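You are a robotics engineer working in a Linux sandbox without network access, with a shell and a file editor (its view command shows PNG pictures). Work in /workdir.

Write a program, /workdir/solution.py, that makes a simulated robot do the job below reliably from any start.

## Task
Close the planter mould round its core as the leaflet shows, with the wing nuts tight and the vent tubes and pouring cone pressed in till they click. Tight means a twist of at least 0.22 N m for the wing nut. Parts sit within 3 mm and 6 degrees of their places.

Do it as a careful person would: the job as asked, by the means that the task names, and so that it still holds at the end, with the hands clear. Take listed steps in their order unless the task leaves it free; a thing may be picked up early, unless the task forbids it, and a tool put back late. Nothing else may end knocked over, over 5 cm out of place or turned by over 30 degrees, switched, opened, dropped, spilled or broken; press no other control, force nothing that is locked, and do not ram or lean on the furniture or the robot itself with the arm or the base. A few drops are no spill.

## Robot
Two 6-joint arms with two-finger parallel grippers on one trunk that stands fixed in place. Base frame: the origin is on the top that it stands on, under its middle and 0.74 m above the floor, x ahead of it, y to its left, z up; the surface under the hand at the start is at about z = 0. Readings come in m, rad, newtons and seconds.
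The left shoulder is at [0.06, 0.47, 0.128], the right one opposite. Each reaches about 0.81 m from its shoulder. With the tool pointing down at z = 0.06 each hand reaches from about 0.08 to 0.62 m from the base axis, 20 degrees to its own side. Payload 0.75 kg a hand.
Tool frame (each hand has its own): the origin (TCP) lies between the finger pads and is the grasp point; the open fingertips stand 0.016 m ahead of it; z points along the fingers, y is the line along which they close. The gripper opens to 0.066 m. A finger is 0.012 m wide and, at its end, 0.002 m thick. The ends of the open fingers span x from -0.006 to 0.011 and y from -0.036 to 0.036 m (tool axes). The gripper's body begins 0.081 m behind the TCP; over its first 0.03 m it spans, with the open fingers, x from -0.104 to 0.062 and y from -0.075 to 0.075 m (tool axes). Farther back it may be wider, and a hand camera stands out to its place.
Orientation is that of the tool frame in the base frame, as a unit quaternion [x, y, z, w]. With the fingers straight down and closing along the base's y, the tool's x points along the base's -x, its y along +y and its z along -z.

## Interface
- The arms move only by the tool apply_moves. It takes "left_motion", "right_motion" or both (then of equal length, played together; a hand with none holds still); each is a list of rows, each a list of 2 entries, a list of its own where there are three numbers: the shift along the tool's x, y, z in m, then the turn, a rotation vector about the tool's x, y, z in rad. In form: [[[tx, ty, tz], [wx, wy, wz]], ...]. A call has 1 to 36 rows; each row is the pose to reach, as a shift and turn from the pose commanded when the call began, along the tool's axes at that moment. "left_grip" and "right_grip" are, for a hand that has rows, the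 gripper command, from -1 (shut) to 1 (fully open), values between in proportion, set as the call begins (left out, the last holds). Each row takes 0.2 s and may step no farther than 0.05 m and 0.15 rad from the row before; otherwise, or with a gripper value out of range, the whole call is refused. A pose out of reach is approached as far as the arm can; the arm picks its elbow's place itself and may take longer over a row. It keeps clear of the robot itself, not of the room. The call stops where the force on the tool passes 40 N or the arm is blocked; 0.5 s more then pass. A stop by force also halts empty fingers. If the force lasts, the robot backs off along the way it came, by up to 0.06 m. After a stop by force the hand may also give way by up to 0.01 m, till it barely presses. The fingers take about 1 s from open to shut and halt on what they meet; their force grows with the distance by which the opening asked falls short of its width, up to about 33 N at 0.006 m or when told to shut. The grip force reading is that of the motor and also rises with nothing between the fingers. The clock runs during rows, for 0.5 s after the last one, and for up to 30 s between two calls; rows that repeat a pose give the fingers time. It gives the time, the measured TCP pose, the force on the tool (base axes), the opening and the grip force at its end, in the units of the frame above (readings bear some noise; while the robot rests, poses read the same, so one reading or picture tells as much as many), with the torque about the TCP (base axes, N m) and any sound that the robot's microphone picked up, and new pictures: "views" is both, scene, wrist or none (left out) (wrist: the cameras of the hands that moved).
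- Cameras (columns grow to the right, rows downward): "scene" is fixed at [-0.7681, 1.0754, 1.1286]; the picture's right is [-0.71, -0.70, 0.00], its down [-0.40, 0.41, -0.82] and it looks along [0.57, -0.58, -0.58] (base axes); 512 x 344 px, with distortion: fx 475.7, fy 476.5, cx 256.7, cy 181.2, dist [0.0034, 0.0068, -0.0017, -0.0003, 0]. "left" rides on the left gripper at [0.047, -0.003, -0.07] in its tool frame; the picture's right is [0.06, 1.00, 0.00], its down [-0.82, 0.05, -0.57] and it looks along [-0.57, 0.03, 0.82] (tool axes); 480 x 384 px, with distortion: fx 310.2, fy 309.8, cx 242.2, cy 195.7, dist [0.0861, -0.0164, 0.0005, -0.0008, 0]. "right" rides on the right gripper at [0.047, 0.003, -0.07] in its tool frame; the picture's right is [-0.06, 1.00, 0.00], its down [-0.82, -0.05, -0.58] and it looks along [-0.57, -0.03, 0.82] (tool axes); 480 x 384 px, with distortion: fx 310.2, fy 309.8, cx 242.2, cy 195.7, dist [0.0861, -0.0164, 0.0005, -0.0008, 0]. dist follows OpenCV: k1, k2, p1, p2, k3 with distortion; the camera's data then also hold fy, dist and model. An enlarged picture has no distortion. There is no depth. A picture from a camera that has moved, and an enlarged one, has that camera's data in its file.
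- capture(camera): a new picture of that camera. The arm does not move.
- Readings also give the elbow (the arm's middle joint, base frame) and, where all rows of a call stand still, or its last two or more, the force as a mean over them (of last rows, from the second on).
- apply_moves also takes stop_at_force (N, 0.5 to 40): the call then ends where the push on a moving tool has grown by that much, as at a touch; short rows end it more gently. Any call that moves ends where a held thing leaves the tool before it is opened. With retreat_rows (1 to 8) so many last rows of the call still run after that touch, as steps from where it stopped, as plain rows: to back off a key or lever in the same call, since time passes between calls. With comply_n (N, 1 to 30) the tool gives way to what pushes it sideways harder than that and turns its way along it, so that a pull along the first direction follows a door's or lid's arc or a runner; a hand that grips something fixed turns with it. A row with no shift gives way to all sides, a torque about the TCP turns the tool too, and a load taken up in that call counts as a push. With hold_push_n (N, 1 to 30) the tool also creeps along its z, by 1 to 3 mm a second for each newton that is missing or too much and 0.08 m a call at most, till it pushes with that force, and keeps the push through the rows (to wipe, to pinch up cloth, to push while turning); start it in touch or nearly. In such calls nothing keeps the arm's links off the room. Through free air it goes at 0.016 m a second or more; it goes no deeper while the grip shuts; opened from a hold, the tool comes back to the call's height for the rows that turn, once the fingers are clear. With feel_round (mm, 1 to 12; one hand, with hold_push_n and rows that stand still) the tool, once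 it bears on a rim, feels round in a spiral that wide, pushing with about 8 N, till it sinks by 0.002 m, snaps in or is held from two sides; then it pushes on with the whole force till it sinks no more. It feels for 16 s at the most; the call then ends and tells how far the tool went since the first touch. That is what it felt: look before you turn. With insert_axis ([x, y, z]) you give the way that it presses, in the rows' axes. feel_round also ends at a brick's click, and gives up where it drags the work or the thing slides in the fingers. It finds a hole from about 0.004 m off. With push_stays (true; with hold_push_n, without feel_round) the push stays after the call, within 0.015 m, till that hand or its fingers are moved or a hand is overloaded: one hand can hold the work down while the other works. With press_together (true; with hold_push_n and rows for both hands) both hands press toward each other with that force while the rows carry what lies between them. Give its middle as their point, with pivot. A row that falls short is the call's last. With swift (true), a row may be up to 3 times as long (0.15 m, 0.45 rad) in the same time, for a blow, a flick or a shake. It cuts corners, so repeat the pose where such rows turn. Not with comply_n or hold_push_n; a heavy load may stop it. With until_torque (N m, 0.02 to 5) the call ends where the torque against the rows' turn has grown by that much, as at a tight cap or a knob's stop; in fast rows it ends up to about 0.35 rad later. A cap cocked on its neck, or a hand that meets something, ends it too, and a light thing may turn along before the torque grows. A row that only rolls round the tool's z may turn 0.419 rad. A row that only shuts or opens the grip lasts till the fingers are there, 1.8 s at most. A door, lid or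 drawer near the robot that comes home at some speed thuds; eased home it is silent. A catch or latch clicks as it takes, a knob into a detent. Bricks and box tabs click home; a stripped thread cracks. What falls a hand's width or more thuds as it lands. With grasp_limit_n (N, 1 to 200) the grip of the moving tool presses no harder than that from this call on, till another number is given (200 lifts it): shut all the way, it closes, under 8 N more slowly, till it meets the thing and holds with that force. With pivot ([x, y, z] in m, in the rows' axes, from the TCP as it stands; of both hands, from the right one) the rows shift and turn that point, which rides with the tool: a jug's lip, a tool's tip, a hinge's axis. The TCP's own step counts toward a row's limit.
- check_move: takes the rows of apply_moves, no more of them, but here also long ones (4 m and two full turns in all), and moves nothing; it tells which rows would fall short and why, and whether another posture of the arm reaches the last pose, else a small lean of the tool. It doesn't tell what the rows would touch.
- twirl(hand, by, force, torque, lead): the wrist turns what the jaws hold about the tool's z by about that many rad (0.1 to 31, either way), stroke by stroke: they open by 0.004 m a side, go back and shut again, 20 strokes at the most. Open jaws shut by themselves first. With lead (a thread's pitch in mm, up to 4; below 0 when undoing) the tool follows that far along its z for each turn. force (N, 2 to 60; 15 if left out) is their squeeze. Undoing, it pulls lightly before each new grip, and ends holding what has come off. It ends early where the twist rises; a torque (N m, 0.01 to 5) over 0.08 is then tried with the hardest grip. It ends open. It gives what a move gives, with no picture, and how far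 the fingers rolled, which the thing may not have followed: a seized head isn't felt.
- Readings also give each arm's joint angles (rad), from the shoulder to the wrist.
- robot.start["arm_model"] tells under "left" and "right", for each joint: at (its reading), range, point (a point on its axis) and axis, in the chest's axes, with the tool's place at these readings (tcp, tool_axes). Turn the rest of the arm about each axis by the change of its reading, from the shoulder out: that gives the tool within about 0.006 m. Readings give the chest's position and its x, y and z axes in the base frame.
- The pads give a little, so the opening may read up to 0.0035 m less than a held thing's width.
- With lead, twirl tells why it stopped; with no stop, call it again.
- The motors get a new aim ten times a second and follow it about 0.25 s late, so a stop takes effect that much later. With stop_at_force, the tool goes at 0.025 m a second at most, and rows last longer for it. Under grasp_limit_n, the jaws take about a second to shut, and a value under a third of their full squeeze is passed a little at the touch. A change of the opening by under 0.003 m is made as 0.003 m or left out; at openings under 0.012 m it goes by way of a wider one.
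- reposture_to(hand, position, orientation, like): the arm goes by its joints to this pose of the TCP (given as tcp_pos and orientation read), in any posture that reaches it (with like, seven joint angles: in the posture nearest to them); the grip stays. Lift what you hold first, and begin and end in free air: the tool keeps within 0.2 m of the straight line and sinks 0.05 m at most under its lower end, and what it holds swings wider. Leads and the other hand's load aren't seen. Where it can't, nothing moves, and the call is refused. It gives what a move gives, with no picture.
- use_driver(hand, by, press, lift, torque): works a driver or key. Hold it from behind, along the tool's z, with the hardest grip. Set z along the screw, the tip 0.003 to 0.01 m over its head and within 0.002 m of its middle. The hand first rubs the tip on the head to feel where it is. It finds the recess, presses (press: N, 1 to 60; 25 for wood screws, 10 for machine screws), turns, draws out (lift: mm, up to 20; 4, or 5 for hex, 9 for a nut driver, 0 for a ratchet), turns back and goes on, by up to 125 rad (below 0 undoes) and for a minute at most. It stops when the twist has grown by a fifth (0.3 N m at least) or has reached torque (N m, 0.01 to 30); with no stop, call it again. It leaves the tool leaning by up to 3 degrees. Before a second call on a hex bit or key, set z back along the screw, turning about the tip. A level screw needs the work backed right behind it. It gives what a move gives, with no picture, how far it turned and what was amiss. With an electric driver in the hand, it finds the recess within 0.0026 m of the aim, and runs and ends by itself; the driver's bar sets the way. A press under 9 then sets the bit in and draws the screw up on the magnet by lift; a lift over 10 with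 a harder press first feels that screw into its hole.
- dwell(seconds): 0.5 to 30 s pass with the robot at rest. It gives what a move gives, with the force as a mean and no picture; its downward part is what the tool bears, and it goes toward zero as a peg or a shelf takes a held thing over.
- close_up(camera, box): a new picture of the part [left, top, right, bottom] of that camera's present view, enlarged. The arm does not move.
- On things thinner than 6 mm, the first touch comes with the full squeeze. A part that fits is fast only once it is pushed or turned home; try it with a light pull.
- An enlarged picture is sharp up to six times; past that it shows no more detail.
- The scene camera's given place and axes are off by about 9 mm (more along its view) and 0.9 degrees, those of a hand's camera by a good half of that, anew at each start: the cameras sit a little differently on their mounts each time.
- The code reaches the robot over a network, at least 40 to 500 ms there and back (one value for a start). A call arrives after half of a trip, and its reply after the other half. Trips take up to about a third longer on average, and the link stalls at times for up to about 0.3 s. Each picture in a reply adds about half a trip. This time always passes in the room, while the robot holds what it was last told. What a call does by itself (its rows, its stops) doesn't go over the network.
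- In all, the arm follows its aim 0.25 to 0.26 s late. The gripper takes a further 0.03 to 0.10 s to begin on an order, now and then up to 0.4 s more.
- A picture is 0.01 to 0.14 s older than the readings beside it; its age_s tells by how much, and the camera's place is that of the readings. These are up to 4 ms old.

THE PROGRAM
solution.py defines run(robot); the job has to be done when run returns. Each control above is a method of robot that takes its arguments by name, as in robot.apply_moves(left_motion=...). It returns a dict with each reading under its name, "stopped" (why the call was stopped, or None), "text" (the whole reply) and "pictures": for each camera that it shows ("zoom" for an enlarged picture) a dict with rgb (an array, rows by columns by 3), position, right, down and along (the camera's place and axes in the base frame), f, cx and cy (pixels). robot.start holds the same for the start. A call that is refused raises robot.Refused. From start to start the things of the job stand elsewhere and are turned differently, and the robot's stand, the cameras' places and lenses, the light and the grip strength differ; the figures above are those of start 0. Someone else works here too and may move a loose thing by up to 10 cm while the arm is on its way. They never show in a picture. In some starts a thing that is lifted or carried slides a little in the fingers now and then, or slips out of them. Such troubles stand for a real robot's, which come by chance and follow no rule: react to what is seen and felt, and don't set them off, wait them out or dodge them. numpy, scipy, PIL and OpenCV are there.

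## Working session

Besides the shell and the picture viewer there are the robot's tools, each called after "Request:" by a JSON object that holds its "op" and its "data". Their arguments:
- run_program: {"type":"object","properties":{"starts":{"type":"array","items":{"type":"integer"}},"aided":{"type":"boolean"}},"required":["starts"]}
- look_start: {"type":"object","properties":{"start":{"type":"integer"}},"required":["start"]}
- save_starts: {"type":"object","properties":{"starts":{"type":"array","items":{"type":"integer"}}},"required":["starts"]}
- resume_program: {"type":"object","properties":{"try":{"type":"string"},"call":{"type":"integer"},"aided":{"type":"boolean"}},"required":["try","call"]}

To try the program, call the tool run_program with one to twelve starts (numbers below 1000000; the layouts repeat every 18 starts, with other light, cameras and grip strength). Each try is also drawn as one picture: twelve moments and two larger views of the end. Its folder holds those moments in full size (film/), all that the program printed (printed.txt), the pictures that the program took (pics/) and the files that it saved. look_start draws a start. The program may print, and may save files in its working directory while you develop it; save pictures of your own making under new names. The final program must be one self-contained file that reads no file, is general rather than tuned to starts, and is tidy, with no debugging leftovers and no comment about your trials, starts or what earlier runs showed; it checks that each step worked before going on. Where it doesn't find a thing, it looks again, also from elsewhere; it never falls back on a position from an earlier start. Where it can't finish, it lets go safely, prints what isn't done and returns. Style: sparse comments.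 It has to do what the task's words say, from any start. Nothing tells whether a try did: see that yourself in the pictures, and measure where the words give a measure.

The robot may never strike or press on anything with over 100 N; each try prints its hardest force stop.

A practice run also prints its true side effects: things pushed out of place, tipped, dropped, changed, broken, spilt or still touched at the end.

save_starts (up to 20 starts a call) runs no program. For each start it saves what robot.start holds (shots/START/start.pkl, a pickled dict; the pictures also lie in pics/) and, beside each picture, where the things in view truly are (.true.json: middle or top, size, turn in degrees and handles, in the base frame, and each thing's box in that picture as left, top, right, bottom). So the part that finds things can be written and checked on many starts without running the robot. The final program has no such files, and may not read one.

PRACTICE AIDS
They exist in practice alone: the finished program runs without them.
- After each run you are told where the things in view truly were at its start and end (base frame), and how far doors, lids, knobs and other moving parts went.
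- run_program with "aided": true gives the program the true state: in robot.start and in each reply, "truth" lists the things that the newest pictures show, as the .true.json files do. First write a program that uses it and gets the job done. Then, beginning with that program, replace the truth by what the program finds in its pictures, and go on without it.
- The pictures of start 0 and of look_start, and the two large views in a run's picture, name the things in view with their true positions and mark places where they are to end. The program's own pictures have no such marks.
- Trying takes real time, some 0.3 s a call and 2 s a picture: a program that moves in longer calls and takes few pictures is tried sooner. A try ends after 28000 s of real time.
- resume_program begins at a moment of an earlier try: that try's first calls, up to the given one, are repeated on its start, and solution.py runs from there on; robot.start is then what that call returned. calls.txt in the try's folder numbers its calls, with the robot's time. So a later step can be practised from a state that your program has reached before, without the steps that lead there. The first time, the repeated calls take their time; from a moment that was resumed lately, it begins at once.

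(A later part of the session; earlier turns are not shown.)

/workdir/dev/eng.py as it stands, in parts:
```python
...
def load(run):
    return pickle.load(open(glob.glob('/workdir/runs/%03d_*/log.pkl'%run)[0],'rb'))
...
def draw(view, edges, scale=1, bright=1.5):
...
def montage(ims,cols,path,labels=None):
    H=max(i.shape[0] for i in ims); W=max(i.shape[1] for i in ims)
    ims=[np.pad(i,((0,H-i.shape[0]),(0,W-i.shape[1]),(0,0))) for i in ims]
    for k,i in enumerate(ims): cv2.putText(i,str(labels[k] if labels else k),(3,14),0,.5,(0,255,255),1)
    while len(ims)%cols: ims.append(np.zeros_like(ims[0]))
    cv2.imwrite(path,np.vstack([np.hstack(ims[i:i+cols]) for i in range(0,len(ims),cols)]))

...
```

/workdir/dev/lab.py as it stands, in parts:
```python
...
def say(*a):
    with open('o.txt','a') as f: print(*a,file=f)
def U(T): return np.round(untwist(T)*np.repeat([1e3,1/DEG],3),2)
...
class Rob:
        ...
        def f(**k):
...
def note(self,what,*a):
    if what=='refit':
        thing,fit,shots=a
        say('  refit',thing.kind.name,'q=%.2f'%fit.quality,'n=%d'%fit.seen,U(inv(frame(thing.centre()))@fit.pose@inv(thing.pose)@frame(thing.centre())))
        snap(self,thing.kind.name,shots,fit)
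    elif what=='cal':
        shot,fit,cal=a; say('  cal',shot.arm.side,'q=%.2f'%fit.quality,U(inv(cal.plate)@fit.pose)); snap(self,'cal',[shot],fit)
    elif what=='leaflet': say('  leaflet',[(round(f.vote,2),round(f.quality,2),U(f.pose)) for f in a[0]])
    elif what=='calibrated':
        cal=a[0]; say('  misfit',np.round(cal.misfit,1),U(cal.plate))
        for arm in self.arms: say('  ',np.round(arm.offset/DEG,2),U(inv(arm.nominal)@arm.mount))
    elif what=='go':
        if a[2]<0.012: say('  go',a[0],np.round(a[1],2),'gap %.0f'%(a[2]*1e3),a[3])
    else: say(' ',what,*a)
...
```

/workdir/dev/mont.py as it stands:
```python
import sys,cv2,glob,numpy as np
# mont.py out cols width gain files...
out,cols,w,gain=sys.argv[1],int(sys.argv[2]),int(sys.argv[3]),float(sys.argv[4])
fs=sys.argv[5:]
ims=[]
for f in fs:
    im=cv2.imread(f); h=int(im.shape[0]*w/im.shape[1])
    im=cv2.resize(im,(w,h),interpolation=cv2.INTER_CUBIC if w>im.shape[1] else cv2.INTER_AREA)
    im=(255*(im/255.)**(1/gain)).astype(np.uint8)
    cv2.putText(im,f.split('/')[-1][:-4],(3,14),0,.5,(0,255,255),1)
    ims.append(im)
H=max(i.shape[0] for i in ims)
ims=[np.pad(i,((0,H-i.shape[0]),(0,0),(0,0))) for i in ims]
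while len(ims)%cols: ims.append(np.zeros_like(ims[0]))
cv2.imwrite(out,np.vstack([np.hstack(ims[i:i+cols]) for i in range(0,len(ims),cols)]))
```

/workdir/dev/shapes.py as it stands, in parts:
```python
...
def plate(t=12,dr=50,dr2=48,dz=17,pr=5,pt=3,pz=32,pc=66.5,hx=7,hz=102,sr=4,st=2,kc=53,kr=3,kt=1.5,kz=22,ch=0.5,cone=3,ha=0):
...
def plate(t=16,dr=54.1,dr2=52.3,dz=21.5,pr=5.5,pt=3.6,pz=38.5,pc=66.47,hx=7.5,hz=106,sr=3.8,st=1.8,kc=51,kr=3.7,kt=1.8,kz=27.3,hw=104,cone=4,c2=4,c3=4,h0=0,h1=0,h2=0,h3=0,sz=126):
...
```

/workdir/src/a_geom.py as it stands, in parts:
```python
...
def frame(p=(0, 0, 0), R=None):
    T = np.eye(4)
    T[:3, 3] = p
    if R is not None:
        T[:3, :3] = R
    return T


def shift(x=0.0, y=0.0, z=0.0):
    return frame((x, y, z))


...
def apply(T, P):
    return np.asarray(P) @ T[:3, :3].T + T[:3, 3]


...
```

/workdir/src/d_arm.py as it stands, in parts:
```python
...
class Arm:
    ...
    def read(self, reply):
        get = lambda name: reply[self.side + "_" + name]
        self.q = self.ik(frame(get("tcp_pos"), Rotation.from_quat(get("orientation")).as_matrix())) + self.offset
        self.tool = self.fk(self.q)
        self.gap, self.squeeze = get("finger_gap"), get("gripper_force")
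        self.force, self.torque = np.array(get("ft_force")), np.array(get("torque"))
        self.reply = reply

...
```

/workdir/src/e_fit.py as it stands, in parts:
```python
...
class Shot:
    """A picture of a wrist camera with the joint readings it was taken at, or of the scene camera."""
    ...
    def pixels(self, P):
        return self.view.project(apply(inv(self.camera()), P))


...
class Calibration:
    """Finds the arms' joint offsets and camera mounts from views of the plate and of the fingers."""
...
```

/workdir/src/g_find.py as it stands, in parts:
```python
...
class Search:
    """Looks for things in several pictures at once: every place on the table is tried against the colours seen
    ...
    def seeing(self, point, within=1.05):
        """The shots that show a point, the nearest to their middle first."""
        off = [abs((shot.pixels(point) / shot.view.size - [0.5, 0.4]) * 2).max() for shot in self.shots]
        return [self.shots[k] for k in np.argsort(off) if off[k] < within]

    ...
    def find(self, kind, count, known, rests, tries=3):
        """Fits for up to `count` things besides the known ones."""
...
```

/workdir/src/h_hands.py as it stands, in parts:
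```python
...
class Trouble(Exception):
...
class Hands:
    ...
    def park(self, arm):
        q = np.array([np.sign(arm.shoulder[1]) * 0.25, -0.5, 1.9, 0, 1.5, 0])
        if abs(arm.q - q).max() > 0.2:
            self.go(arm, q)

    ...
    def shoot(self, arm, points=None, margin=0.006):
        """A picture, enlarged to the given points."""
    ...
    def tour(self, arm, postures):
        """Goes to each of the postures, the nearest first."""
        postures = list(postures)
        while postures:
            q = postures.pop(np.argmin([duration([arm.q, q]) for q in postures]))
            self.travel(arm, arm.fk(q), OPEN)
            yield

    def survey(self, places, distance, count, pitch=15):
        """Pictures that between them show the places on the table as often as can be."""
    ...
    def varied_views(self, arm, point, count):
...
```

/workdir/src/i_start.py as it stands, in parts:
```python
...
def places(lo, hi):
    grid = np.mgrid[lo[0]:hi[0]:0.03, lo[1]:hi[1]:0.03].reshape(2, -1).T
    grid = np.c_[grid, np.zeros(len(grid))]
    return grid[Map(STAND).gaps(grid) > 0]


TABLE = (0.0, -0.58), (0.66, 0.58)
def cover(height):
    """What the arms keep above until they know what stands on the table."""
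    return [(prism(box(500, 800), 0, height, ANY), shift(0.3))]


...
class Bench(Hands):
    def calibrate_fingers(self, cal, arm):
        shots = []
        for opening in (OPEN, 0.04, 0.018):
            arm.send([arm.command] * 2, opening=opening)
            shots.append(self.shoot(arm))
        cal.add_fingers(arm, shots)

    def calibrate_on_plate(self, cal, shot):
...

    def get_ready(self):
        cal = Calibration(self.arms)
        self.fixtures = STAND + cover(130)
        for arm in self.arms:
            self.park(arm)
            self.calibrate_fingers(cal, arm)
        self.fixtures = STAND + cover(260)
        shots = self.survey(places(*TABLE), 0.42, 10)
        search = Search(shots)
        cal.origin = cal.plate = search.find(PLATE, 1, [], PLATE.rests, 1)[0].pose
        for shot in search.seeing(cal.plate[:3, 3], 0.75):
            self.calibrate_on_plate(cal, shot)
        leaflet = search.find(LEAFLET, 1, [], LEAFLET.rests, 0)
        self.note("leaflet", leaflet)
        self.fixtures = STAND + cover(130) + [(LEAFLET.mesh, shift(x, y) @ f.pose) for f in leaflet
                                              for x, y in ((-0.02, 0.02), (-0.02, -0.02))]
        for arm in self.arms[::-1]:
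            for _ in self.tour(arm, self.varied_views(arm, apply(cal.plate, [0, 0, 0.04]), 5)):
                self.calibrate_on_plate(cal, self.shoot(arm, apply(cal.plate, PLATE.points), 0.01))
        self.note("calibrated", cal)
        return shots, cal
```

```bash
cd /workdir; python3 - <<'E'
p='src/i_start.py'; s=open(p).read()
i=s.index('    def get_ready')
s=s[:i]+'''    def first_sight(self, kind, shots):
        """The thing's pose in the first picture that shows it well; the cameras do not agree yet."""
        for shot in shots:
            for fit in Search([shot]).find(kind, 1, [], kind.rests, 0):
                self.note("first", kind, fit)
                if fit.quality > 0.6:
                    return fit.pose
        raise Trouble("the %s was not found" % kind.name)

    def get_ready(self):
        cal = Calibration(self.arms)
        self.fixtures = STAND + cover(130)
        for arm in self.arms:
            self.park(arm)
            self.calibrate_fingers(cal, arm)
        scene = Shot(None, self.robot.capture(camera="scene")["pictures"]["scene"])
        self.fixtures = STAND + cover(260)
        shots = self.survey(places(*TABLE), 0.42, 10)
        cal.origin = cal.plate = self.first_sight(PLATE, [scene] + shots)
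        leaflet = self.first_sight(LEAFLET, [scene] + shots)
        self.fixtures = STAND + cover(130) + [(LEAFLET.mesh, shift(-0.02, y) @ leaflet) for y in (-0.02, 0.02)]
        for arm in self.arms[::-1]:
            for _ in self.tour(arm, self.varied_views(arm, apply(cal.plate, [0, 0, 0.04]), 5)):
                self.calibrate_on_plate(cal, self.shoot(arm, apply(cal.plate, PLATE.points), 0.015))
        for shot in Search(shots).seeing(cal.plate[:3, 3], 0.8):
            self.calibrate_on_plate(cal, shot)
        self.note("calibrated", cal)
        self.leaflet = frame(cal.plate[:3, 3] - cal.origin[:3, 3]) @ leaflet
        return shots, cal
'''
open(p,'w').write(s)
p='/workdir/dev/lab.py'; s=open(p).read()
s=s.replace("""    elif what=='leaflet': say('  leaflet',[(round(f.vote,2),round(f.quality,2),U(f.pose)) for f in a[0]])""","""    elif what=='first': say('  first',a[0].name,'%.2f %.2f'%(a[1].vote,a[1].quality),U(a[1].pose))""")
open(p,'w').write(s)
E
```

```text
(no output)
```

Request:
{"op": "run_program", "data": {"starts": [4,9,13,0,1,3,7,12], "aided": true}}

```text
start 4: the program ran to its end; ended at 157 s after 65 calls; force stops 0; side effects: none; picture: runs/037_start4/film.png
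truly, at the start (base frame, m): mould plate middle [0.213, 0.003, 0.063], turned -65.0 degrees; mould core middle [0.446, 0.121, 0.035], turned 13.0 degrees; mould quarter middle [0.299, 0.276, 0.045], turned -113.0 degrees; flange clip middle [0.333, 0.433, 0.047], turned 73.0 degrees; mould quarter middle [0.107, 0.262, 0.045], turned -21.0 degrees; flange clip middle [0.383, 0.418, 0.047], turned 73.0 degrees; mould quarter middle [0.464, 0.21, 0.045], turned 80.0 degrees; flange clip middle [0.433, 0.404, 0.047], turned 73.0 degrees; mould quarter middle [0.493, 0.298, 0.045], turned -97.0 degrees; flange clip middle [0.483, 0.389, 0.047], turned 73.0 degrees; mould lid middle [0.293, -0.244, 0.015], turned -91.0 degrees; wing nut middle [0.595, -0.357, 0.009], turned 173.0 degrees; vent tube middle [0.46, -0.215, 0.007], turned -95.0 degrees; wing nut middle [0.531, -0.371, 0.009], turned 1.0 degrees; vent tube middle [0.475, 0.063, 0.007], turned -33.0 degrees; vent tube middle [0.506, -0.201, 0.007], turned -170.0 degrees
truly, at the end (base frame, m): mould plate middle [0.213, 0.003, 0.063], turned -65.0 degrees; mould core middle [0.446, 0.121, 0.035], turned 13.0 degrees; mould quarter middle [0.299, 0.276, 0.045], turned -113.0 degrees; flange clip middle [0.333, 0.433, 0.047], turned 73.0 degrees; mould quarter middle [0.107, 0.262, 0.045], turned -21.0 degrees; flange clip middle [0.383, 0.418, 0.047], turned 73.0 degrees; mould quarter middle [0.464, 0.21, 0.045], turned 80.0 degrees; flange clip middle [0.433, 0.404, 0.047], turned 73.0 degrees; mould quarter middle [0.493, 0.298, 0.045], turned -97.0 degrees; flange clip middle [0.483, 0.389, 0.047], turned 73.0 degrees; mould lid middle [0.293, -0.244, 0.015], turned -91.0 degrees; wing nut middle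 [0.595, -0.357, 0.009], turned 173.0 degrees; vent tube middle [0.46, -0.215, 0.007], turned -95.0 degrees; wing nut middle [0.531, -0.371, 0.009], turned 1.0 degrees; vent tube middle [0.475, 0.063, 0.007], turned -33.0 degrees; wing nut middle [0.199, -0.519, 0.009], turned 123.0 degrees

start 9: the program ran to its end; ended at 147 s after 66 calls; force stops 0; side effects: none; picture: runs/037_start9/film.png
truly, at the start (base frame, m): mould plate middle [0.239, 0.093, 0.063], turned -175.0 degrees; mould core middle [0.488, -0.07, 0.035], turned 117.0 degrees; mould quarter middle [0.269, 0.251, 0.045], turned 97.0 degrees; flange clip middle [0.262, 0.46, 0.047], turned 102.0 degrees; mould quarter middle [0.093, 0.329, 0.045], turned 61.0 degrees; flange clip middle [0.312, 0.471, 0.047], turned 102.0 degrees; mould quarter middle [0.432, 0.239, 0.045], turned -27.0 degrees; flange clip middle [0.363, 0.482, 0.047], turned 102.0 degrees; mould quarter middle [0.442, 0.378, 0.045], turned 78.0 degrees; flange clip middle [0.414, 0.493, 0.047], turned 102.0 degrees; mould lid middle [0.173, -0.121, 0.015], turned -87.0 degrees; wing nut middle [0.27, -0.307, 0.009], turned 169.0 degrees; vent tube middle [0.376, -0.448, 0.007], turned 141.0 degrees; wing nut middle [0.487, -0.423, 0.009], turned -142.0 degrees; vent tube middle [0.462, -0.195, 0.007], turned 94.0 degrees; wing nut middle [0.199, -0.343, 0.009], turned -51.0 degrees
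truly, at the end (base frame, m): mould plate middle [0.239, 0.093, 0.063], turned -175.0 degrees; mould core middle [0.488, -0.07, 0.035], turned 117.0 degrees; mould quarter middle [0.269, 0.251, 0.045], turned 97.0 degrees; flange clip middle [0.262, 0.46, 0.047], turned 102.0 degrees; mould quarter middle [0.093, 0.329, 0.045], turned 61.0 degrees; flange clip middle [0.312, 0.471, 0.047], turned 102.0 degrees; mould quarter middle [0.432, 0.239, 0.045], turned -27.0 degrees; flange clip middle [0.363, 0.482, 0.047], turned 102.0 degrees; mould quarter middle [0.442, 0.378, 0.045], turned 78.0 degrees; flange clip middle [0.414, 0.493, 0.047], turned 102.0 degrees; mould lid middle [0.173, -0.121, 0.015], turned -87.0 degrees; wing nut middle [0.27, -0.307, 0.009], turned 169.0 degrees; vent tube middle [0.376, -0.448, 0.007], turned 141.0 degrees; wing nut middle [0.487, -0.423, 0.009], turned -142.0 degrees; vent tube middle [0.462, -0.195, 0.007], turned 94.0 degrees; wing nut middle [0.199, -0.343, 0.009], turned -51.0 degrees

start 13: the program ran to its end; ended at 120 s after 63 calls; force stops 0; side effects: none; picture: runs/037_start13/film.png
truly, at the start (base frame, m): mould plate middle [0.384, 0.026, 0.063], turned -102.0 degrees; mould core middle [0.57, 0.276, 0.035], turned -109.0 degrees; mould quarter middle [0.276, 0.22, 0.045], turned -95.0 degrees; flange clip middle [0.272, 0.391, 0.047], turned 115.0 degrees; mould quarter middle [0.149, 0.135, 0.045], turned -152.0 degrees; flange clip middle [0.319, 0.413, 0.047], turned 115.0 degrees; mould quarter middle [0.416, 0.213, 0.045], turned 87.0 degrees; flange clip middle [0.367, 0.434, 0.047], turned 115.0 degrees; mould quarter middle [0.432, 0.292, 0.045], turned 87.0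 degrees; flange clip middle [0.414, 0.456, 0.047], turned 115.0 degrees; mould lid middle [0.27, -0.217, 0.015], turned -90.0 degrees; wing nut middle [0.349, -0.442, 0.009], turned 0.0 degrees; vent tube middle [0.376, -0.158, 0.007], turned -99.0 degrees; wing nut middle [0.085, -0.323, 0.009], turned 142.0 degrees; vent tube middle [0.475, -0.252, 0.007], turned 109.0 degrees; wing nut middle [0.506, -0.378, 0.009], turned -122.0 degrees
truly, at the end (base frame, m): mould plate middle [0.384, 0.026, 0.063], turned -102.0 degrees; mould core middle [0.57, 0.276, 0.035], turned -109.0 degrees; mould quarter middle [0.276, 0.22, 0.045], turned -95.0 degrees; flange clip middle [0.272, 0.391, 0.047], turned 115.0 degrees; mould quarter middle [0.149, 0.135, 0.045], turned -152.0 degrees; mould quarter middle [0.416, 0.213, 0.045], turned 87.0 degrees; flange clip middle [0.367, 0.434, 0.047], turned 115.0 degrees; mould quarter middle [0.432, 0.292, 0.045], turned 87.0 degrees; flange clip middle [0.414, 0.456, 0.047], turned 115.0 degrees; mould lid middle [0.27, -0.217, 0.015], turned -90.0 degrees; wing nut middle [0.349, -0.442, 0.009], turned 0.0 degrees; vent tube middle [0.376, -0.158, 0.007], turned -99.0 degrees; wing nut middle [0.085, -0.323, 0.009], turned 142.0 degrees; vent tube middle [0.475, -0.252, 0.007], turned 109.0 degrees; wing nut middle [0.506, -0.378, 0.009], turned -122.0 degrees; vent tube middle [0.158, -0.231, 0.007], turned -4.0 degrees

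start 0: the program ran to its end; ended at 143 s after 65 calls; force stops 0; side effects: none; picture: runs/037_start0/film.png
truly, at the start (base frame, m): mould plate middle [0.176, 0.083, 0.063], turned 97.0 degrees; mould core middle [0.387, 0.102, 0.035], turned -165.0 degrees; mould quarter middle [0.243, 0.255, 0.045], turned -94.0 degrees; flange clip middle [0.27, 0.445, 0.047], turned 102.0 degrees; mould quarter middle [0.389, 0.212, 0.045], turned -67.0 degrees; flange clip middle [0.321, 0.456, 0.047], turned 102.0 degrees; mould quarter middle [0.065, 0.297, 0.045], turned 167.0 degrees; flange clip middle [0.372, 0.467, 0.047], turned 102.0 degrees; mould quarter middle [0.402, 0.336, 0.045], turned -165.0 degrees; flange clip middle [0.423, 0.478, 0.047], turned 102.0 degrees; mould lid middle [0.17, -0.159, 0.015], turned -101.0 degrees; wing nut middle [0.457, -0.282, 0.009], turned -13.0 degrees; vent tube middle [0.209, -0.327, 0.007], turned 79.0 degrees; wing nut middle [0.284, -0.429, 0.009], turned -66.0 degrees; wing nut middle [0.459, -0.168, 0.009], turned -155.0 degrees; wing nut middle [0.095, -0.312, 0.009], turned 49.0 degrees
truly, at the end (base frame, m): mould plate middle [0.176, 0.083, 0.063], turned 97.0 degrees; mould core middle [0.387, 0.102, 0.035], turned -165.0 degrees; mould quarter middle [0.243, 0.255, 0.045], turned -94.0 degrees; flange clip middle [0.27, 0.445, 0.047], turned 102.0 degrees; mould quarter middle [0.389, 0.212, 0.045], turned -67.0 degrees; flange clip middle [0.321, 0.456, 0.047], turned 102.0 degrees; mould quarter middle [0.065, 0.297, 0.045], turned 167.0 degrees; flange clip middle [0.372, 0.467, 0.047], turned 102.0 degrees; mould quarter middle [0.402, 0.336, 0.045], turned -165.0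 degrees; flange clip middle [0.423, 0.478, 0.047], turned 102.0 degrees; mould lid middle [0.17, -0.159, 0.015], turned -101.0 degrees; wing nut middle [0.457, -0.282, 0.009], turned -13.0 degrees; vent tube middle [0.209, -0.327, 0.007], turned 79.0 degrees; wing nut middle [0.284, -0.429, 0.009], turned -66.0 degrees; vent tube middle [0.409, -0.416, 0.007], turned 123.0 degrees; wing nut middle [0.095, -0.312, 0.009], turned 49.0 degrees

start 1: the program ran to its end; ended at 125 s after 65 calls; force stops 0; side effects: none; picture: runs/037_start1/film.png
truly, at the start (base frame, m): mould plate middle [0.242, 0.02, 0.063], turned 102.0 degrees; mould core middle [0.424, 0.058, 0.035], turned -76.0 degrees; mould quarter middle [0.267, 0.222, 0.045], turned -24.0 degrees; flange clip middle [0.207, 0.401, 0.047], turned 98.0 degrees; mould quarter middle [0.076, 0.243, 0.045], turned -103.0 degrees; flange clip middle [0.259, 0.408, 0.047], turned 98.0 degrees; mould quarter middle [0.433, 0.203, 0.045], turned -92.0 degrees; flange clip middle [0.31, 0.415, 0.047], turned 98.0 degrees; mould quarter middle [0.436, 0.32, 0.045], turned 73.0 degrees; flange clip middle [0.362, 0.422, 0.047], turned 98.0 degrees; mould lid middle [0.07, -0.258, 0.015], turned 31.0 degrees; wing nut middle [0.552, -0.318, 0.009], turned 46.0 degrees; vent tube middle [0.279, -0.153, 0.007], turned 175.0 degrees; wing nut middle [0.325, -0.542, 0.009], turned -160.0 degrees; vent tube middle [0.289, -0.461, 0.007], turned -107.0 degrees; vent tube middle [0.321, -0.286, 0.007], turned -153.0 degrees
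truly, at the end (base frame, m): mould plate middle [0.242, 0.02, 0.063], turned 102.0 degrees; mould core middle [0.424, 0.058, 0.035], turned -76.0 degrees; mould quarter middle [0.267, 0.222, 0.045], turned -24.0 degrees; mould quarter middle [0.076, 0.243, 0.045], turned -103.0 degrees; mould quarter middle [0.433, 0.203, 0.045], turned -92.0 degrees; flange clip middle [0.31, 0.415, 0.047], turned 98.0 degrees; mould quarter middle [0.436, 0.32, 0.045], turned 73.0 degrees; flange clip middle [0.362, 0.422, 0.047], turned 98.0 degrees; mould lid middle [0.07, -0.258, 0.015], turned 31.0 degrees; wing nut middle [0.552, -0.318, 0.009], turned 46.0 degrees; vent tube middle [0.279, -0.153, 0.007], turned 175.0 degrees; wing nut middle [0.325, -0.542, 0.009], turned -160.0 degrees; vent tube middle [0.289, -0.461, 0.007], turned -107.0 degrees; wing nut middle [0.255, -0.311, 0.009], turned -29.0 degrees; vent tube middle [0.321, -0.286, 0.007], turned -153.0 degrees; wing nut middle [0.47, -0.095, 0.009], turned 110.0 degrees

start 3: the program ran to its end; ended at 124 s after 65 calls; force stops 0; side effects: none; picture: runs/037_start3/film.png
truly, at the start (base frame, m): mould plate middle [0.285, 0.02, 0.063], turned 167.0 degrees; mould core middle [0.47, -0.034, 0.035], turned -32.0 degrees; mould quarter middle [0.231, 0.222, 0.045], turned -58.0 degrees; mould quarter middle [0.022, 0.331, 0.045], turned 49.0 degrees; flange clip middle [0.305, 0.392, 0.047], turned 95.0 degrees; mould quarter middle [0.408, 0.23, 0.045], turned -45.0 degrees; flange clip middle [0.356, 0.396, 0.047], turned 95.0 degrees; mould quarter middle [0.597, 0.331, 0.045], turned -50.0 degrees; flange clip middle [0.408, 0.401, 0.047], turned 95.0 degrees; mould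 lid middle [0.152, -0.24, 0.015], turned 31.0 degrees; wing nut middle [0.51, -0.267, 0.009], turned -19.0 degrees; vent tube middle [0.332, -0.348, 0.007], turned 136.0 degrees; wing nut middle [0.327, -0.147, 0.009], turned -90.0 degrees; vent tube middle [0.309, -0.265, 0.007], turned -132.0 degrees; wing nut middle [0.517, -0.101, 0.009], turned 174.0 degrees; vent tube middle [0.354, -0.427, 0.007], turned -93.0 degrees
truly, at the end (base frame, m): mould plate middle [0.285, 0.02, 0.063], turned 167.0 degrees; mould core middle [0.47, -0.034, 0.035], turned -32.0 degrees; mould quarter middle [0.231, 0.222, 0.045], turned -58.0 degrees; flange clip middle [0.253, 0.387, 0.047], turned 95.0 degrees; mould quarter middle [0.022, 0.331, 0.045], turned 49.0 degrees; flange clip middle [0.305, 0.392, 0.047], turned 95.0 degrees; mould quarter middle [0.408, 0.23, 0.045], turned -45.0 degrees; flange clip middle [0.356, 0.396, 0.047], turned 95.0 degrees; mould quarter middle [0.597, 0.331, 0.045], turned -50.0 degrees; flange clip middle [0.408, 0.401, 0.047], turned 95.0 degrees; mould lid middle [0.152, -0.24, 0.015], turned 31.0 degrees; wing nut middle [0.51, -0.267, 0.009], turned -19.0 degrees; vent tube middle [0.332, -0.348, 0.007], turned 136.0 degrees; wing nut middle [0.327, -0.147, 0.009], turned -90.0 degrees; vent tube middle [0.309, -0.265, 0.007], turned -132.0 degrees; vent tube middle [0.354, -0.427, 0.007], turned -93.0 degrees

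start 7: the program ran to its end; ended at 120 s after 65 calls; force stops 0; side effects: none; picture: runs/037_start7/film.png
truly, at the start (base frame, m): mould plate middle [0.306, 0.022, 0.063], turned -93.0 degrees; mould core middle [0.475, 0.021, 0.035], turned 66.0 degrees; mould quarter middle [0.265, 0.212, 0.045], turned 163.0 degrees; flange clip middle [0.261, 0.436, 0.047], turned 91.0 degrees; mould quarter middle [0.148, 0.206, 0.045], turned -46.0 degrees; flange clip middle [0.313, 0.437, 0.047], turned 91.0 degrees; mould quarter middle [0.383, 0.224, 0.045], turned 168.0 degrees; flange clip middle [0.365, 0.438, 0.047], turned 91.0 degrees; mould quarter middle [0.541, 0.327, 0.045], turned -71.0 degrees; flange clip middle [0.417, 0.438, 0.047], turned 91.0 degrees; mould lid middle [0.279, -0.194, 0.015], turned -80.0 degrees; wing nut middle [0.14, -0.08, 0.009], turned 119.0 degrees; vent tube middle [0.456, -0.131, 0.007], turned -80.0 degrees; wing nut middle [0.306, -0.392, 0.009], turned 147.0 degrees; vent tube middle [0.364, -0.33, 0.007], turned -149.0 degrees; wing nut middle [0.072, -0.193, 0.009], turned -135.0 degrees
truly, at the end (base frame, m): mould plate middle [0.306, 0.022, 0.063], turned -93.0 degrees; mould core middle [0.475, 0.021, 0.035], turned 66.0 degrees; mould quarter middle [0.265, 0.212, 0.045], turned 163.0 degrees; flange clip middle [0.261, 0.436, 0.047], turned 91.0 degrees; mould quarter middle [0.148, 0.206, 0.045], turned -46.0 degrees; flange clip middle [0.313, 0.437, 0.047], turned 91.0 degrees; mould quarter middle [0.383, 0.224, 0.045], turned 168.0 degrees; flange clip middle [0.365, 0.438, 0.047], turned 91.0 degrees; mould quarter middle [0.541, 0.327, 0.045], turned -71.0 degrees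; flange clip middle [0.417, 0.438, 0.047], turned 91.0 degrees; mould lid middle [0.279, -0.194, 0.015], turned -80.0 degrees; wing nut middle [0.14, -0.08, 0.009], turned 119.0 degrees; vent tube middle [0.456, -0.131, 0.007], turned -80.0 degrees; wing nut middle [0.306, -0.392, 0.009], turned 147.0 degrees; vent tube middle [0.364, -0.33, 0.007], turned -149.0 degrees; wing nut middle [0.072, -0.193, 0.009], turned -135.0 degrees

start 12: the program ran to its end; ended at 128 s after 67 calls; force stops 0; side effects: none; picture: runs/037_start12/film.png
truly, at the start (base frame, m): mould plate middle [0.237, 0.136, 0.063], turned -52.0 degrees; mould core middle [0.5, 0.088, 0.035], turned 88.0 degrees; mould quarter middle [0.368, 0.572, 0.045], turned 74.0 degrees; flange clip middle [0.252, 0.443, 0.047], turned 90.0 degrees; mould quarter middle [0.375, 0.355, 0.045], turned 55.0 degrees; flange clip middle [0.304, 0.443, 0.047], turned 90.0 degrees; mould quarter middle [0.447, 0.217, 0.045], turned 163.0 degrees; flange clip middle [0.356, 0.443, 0.047], turned 90.0 degrees; mould quarter middle [0.492, 0.428, 0.045], turned -15.0 degrees; flange clip middle [0.408, 0.443, 0.047], turned 90.0 degrees; mould lid middle [0.281, -0.194, 0.015], turned -80.0 degrees; wing nut middle [0.054, -0.146, 0.009], turned -72.0 degrees; vent tube middle [0.486, -0.196, 0.007], turned -27.0 degrees; wing nut middle [0.132, -0.245, 0.009], turned 26.0 degrees; vent tube middle [0.349, -0.448, 0.007], turned 71.0 degrees; wing nut middle [0.459, -0.024, 0.009], turned 119.0 degrees
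truly, at the end (base frame, m): mould plate middle [0.237, 0.136, 0.063], turned -52.0 degrees; mould core middle [0.5, 0.088, 0.035], turned 88.0 degrees; mould quarter middle [0.368, 0.572, 0.045], turned 74.0 degrees; flange clip middle [0.252, 0.443, 0.047], turned 90.0 degrees; mould quarter middle [0.375, 0.355, 0.045], turned 55.0 degrees; flange clip middle [0.304, 0.443, 0.047], turned 90.0 degrees; mould quarter middle [0.447, 0.217, 0.045], turned 163.0 degrees; flange clip middle [0.356, 0.443, 0.047], turned 90.0 degrees; mould quarter middle [0.492, 0.428, 0.045], turned -15.0 degrees; flange clip middle [0.408, 0.443, 0.047], turned 90.0 degrees; mould lid middle [0.281, -0.194, 0.015], turned -80.0 degrees; wing nut middle [0.054, -0.146, 0.009], turned -72.0 degrees; vent tube middle [0.486, -0.196, 0.007], turned -27.0 degrees; wing nut middle [0.132, -0.245, 0.009], turned 26.0 degrees; vent tube middle [0.349, -0.448, 0.007], turned 71.0 degrees; wing nut middle [0.459, -0.024, 0.009], turned 119.0 degrees
```

```bash
cd /workdir; for s in 4 0 9 13 1 3 7 12; do echo == $s $(grep "cal " runs/037_start$s/o.txt | awk '{print substr($2,1,1) substr($3,4)}'); grep -v "  cal \|capture\|first" runs/037_start$s/o.txt | cut -c1-220; done
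```

```text
== 4 r.84 r.83 r.84 r.82 r.85 l.82 l.83 l.86 l.85 l.83 r.83 l.81
  misfit [2.3 3.2 0.8 1.7 2.7 1.  1.8 1.  0.9 1.8 1.4 0.8 0.7 0.5 0.6 1.7 1.7 1. ] [213.52   1.1   -0.11  -0.01   0.03  24.87]
   [ 1.42  0.02  0.09 -3.51  0.47  1.49] [-4.5   2.61  1.4  -0.14  0.52  0.26]
   [-0.45  0.08  0.38  0.94 -0.12  2.75] [ 0.62 -2.36 10.55 -0.09 -0.26  0.29]
calls 65 sim 156 wall 92 in calls 83 cpu 8
== 0 r.84 r.85 r.83 r.83 r.83 l.82 l.80 l.77 l.79 l.81 r.83
  misfit [1.6 0.7 1.7 0.8 1.  1.2 1.8 1.4 1.4 1.8 1.1 1.6 1.6 1.1 0.6 0.6 0.4] [179.1   82.84  -0.13  -0.02  -0.01   6.16]
   [ 0.07 -0.06  0.12 -0.55 -1.43 -1.83] [-2.55 -3.11 -9.24  0.23  0.35 -0.11]
   [-2.11 -0.36  0.63  4.41  1.15  0.56] [ 4.62  1.07 -0.4  -0.03 -0.27  0.04]
calls 65 sim 142 wall 85 in calls 77 cpu 8
== 9 r.71 r.78 r.78 r.81 r.76 l.70 l.79 l.80 l.81 l.80 r.70
  misfit [ 6.6  4.5  7.3  6.9  4.7 12.5  3.6  1.6  2.1  1.6  2.7  1.2  1.2  1.6  6.6  5.3  4.3] [239.07  92.8   -0.19   0.04   0.03   5.23]
   [ 1.89 -0.18 -0.03 -3.56  1.11  0.88] [-0.98  6.78  6.87  0.51  0.33  0.36]
   [-1.78 -0.87  1.07  3.75  0.76 -6.63] [ 2.31 -1.96 -0.64 -0.08 -1.17  0.08]
calls 66 sim 146 wall 87 in calls 79 cpu 8
== 13 r.83 r.79 r.82 r.84 r.81 l.82 l.85 l.83 l.80 l.83 r.80 r.77
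  misfit [1.5 2.  2.2 1.5 1.7 2.1 1.  1.4 1.7 1.1 2.1 1.8 0.9 0.7 0.6 1.1 1.1 1. ] [381.99  22.38  -0.07   0.04   0.01  77.85]
   [-0.86  0.57 -0.7   0.69  0.2  -1.91] [-1.92 -0.25 14.83 -0.06  0.49  0.07]
   [ 1.09  0.75 -0.55 -3.93  1.41  1.85] [ 0.51  0.64 -0.1   0.31 -0.51 -0.06]
calls 63 sim 119 wall 76 in calls 67 cpu 8
== 1 r.80 r.82 r.83 r.85 r.80 l.85 l.82 l.80 l.83 l.80 r.80
  misfit [3.  1.3 3.2 1.9 1.8 1.3 2.3 1.6 2.3 1.  1.1 1.5 1.1 1.2 1.4 0.8 0.7] [246.14  21.02  -0.14   0.01  -0.05  11.85]
   [ 0.85  0.35 -0.17 -0.5   0.44 -0.9 ] [  4.64   2.67 -11.05   0.33  -0.    -0.21]
   [-0.68 -0.57  0.59  2.26 -1.99 -3.31] [ 3.59  0.49 -5.78  0.44  0.14  0.  ]
calls 65 sim 125 wall 79 in calls 70 cpu 8
== 3 r.80 r.83 r.80 r.83 r.85 l.81 l.84 l.80 l.79 l.81 r.80
  misfit [1.7 1.7 1.6 1.7 1.9 1.7 1.7 1.5 1.7 1.5 2.7 0.8 1.  0.9 1.2 1.3 1. ] [282.08  18.47  -0.03  -0.01  -0.06  77.2 ]
   [ 0.5  -0.19 -0.19 -1.68  1.31  0.26] [-0.58 -1.18  3.42  0.03 -0.51  0.39]
   [ 0.24  0.32 -0.35 -1.36  1.65 -0.53] [-2.29 -1.6  -0.54  0.84 -0.3  -0.17]
calls 65 sim 124 wall 77 in calls 69 cpu 7
== 7 r.82 r.84 r.84 r.80 r.85 l.81 l.84 l.83 l.80 l.80 r.80
  misfit [4.2 2.8 3.4 1.2 3.  2.6 1.2 4.  2.5 3.9 1.4 1.6 1.4 1.2 1.6 1.5 1.2] [308.98  19.9   -0.08   0.02   0.01  -3.58]
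   [ 0.23  0.21 -0.22 -0.84 -1.24 -3.96] [0.97 2.75 3.38 0.32 0.59 0.05]
   [-1.76 -0.04  0.1   2.25  1.91 -0.19] [-0.42 -3.96  5.36  0.19 -0.39  0.  ]
calls 65 sim 120 wall 77 in calls 68 cpu 8
== 12 r.85 r.83 r.82 r.83 r.85 l.82 l.85 l.81 l.82 l.82 l.79
  misfit [1.6 1.1 2.5 2.5 1.7 2.1 1.7 1.7 1.3 1.8 1.4 1.2 0.9 0.5 0.8 0.6 0.5] [249.02 135.32   0.11   0.04  -0.03  38.42]
   [ 0.93  0.15 -0.53 -1.07 -1.69 -0.21] [ 3.06 -3.7   4.85 -0.21 -0.17 -0.1 ]
   [-1.51 -0.1   0.06  3.21 -1.44  1.93] [ 1.79 -7.62 20.08  0.31 -0.36  0.32]
calls 67 sim 128 wall 80 in calls 71 cpu 8
```

```bash
cd /workdir; ls runs/037_start9/pics | head -20; grep "cal " runs/037_start9/o.txt; python3 dev/mont.py tmp/m.png 4 400 1 $(ls runs/037_start9/pics/*zoom*.png | head -6) runs/037_start9/d_00[0-5]*.png
```

```text
000_left.json
000_left.png
000_right.json
000_right.png
000_scene.json
000_scene.png
005_zoom.json
005_zoom.png
007_zoom.json
007_zoom.png
009_zoom.json
009_zoom.png
014_zoom.json
014_zoom.png
017_zoom.json
017_zoom.png
019_zoom.json
019_zoom.png
020_scene.json
020_scene.png
  cal right q=0.71 [-7.69 18.74 -5.66  1.8   0.8  -1.76]
  cal right q=0.78 [ 8.57 -3.02  9.73 -0.   -3.17 -3.81]
  cal right q=0.78 [-4.19  7.15 -0.92  1.51 -0.64 -0.36]
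  cal right q=0.81 [-2.65  6.69  3.32  1.76  0.78  0.29]
  cal right q=0.76 [ 0.99 -1.04  0.26  0.76  0.45 -0.27]
  cal left q=0.70 [23.15 -4.41 -5.5   1.35 -4.4   0.13]
  cal left q=0.79 [22.14 11.51  1.83  1.87 -0.62 -0.49]
  cal left q=0.80 [-11.13  -5.62   8.25   1.88   2.04  -1.52]
  cal left q=0.81 [-1.57 -0.37 -1.52  0.34  0.24  0.22]
  cal left q=0.80 [-0.04  0.99 -0.64  0.13  0.32 -0.26]
  cal right q=0.70 [ 0.88 -6.7   5.79 -0.59  0.75 -0.61]
```

View /workdir/tmp/m.png

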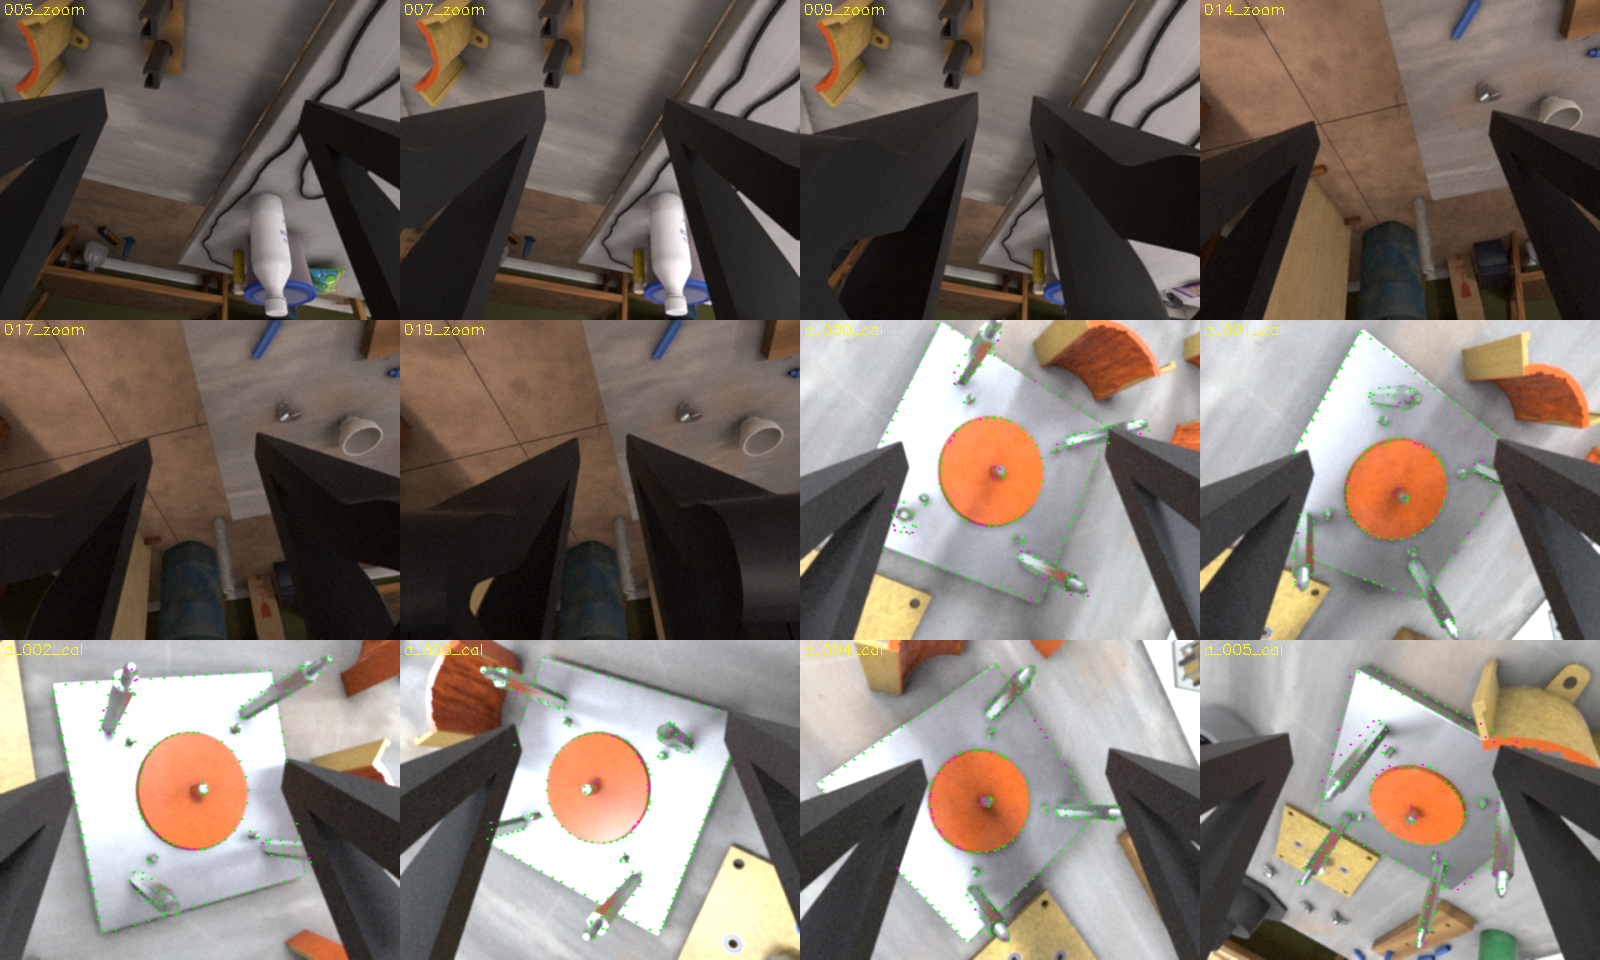

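```bash
cd /workdir/dev; cat > t_side.py <<'E'
from lab import *
ims=[]
for s in (12,4,9):
    job,shots,plate,truths=pickle.load(open('/workdir/runs/037_start%d/data.pkl'%s,'rb'))
    for sh in shots[:4]:
        im=draw(sh.view,[],1,1.2)
        for z,c in ((0,(0,255,0)),(.1,(0,0,255))):
            for y in (.6,.65,.7):
                for x in np.arange(0,.8,.02):
                    u=sh.pixels(np.array([x,y,z])).astype(int); cv2.circle(im,(int(u[0]),int(u[1])),1,c,-1)
        ims.append(im)
montage(ims,4,'/workdir/tmp/m.png')
E
timeout 100 python3 t_side.py
```

```text
(no output)
```

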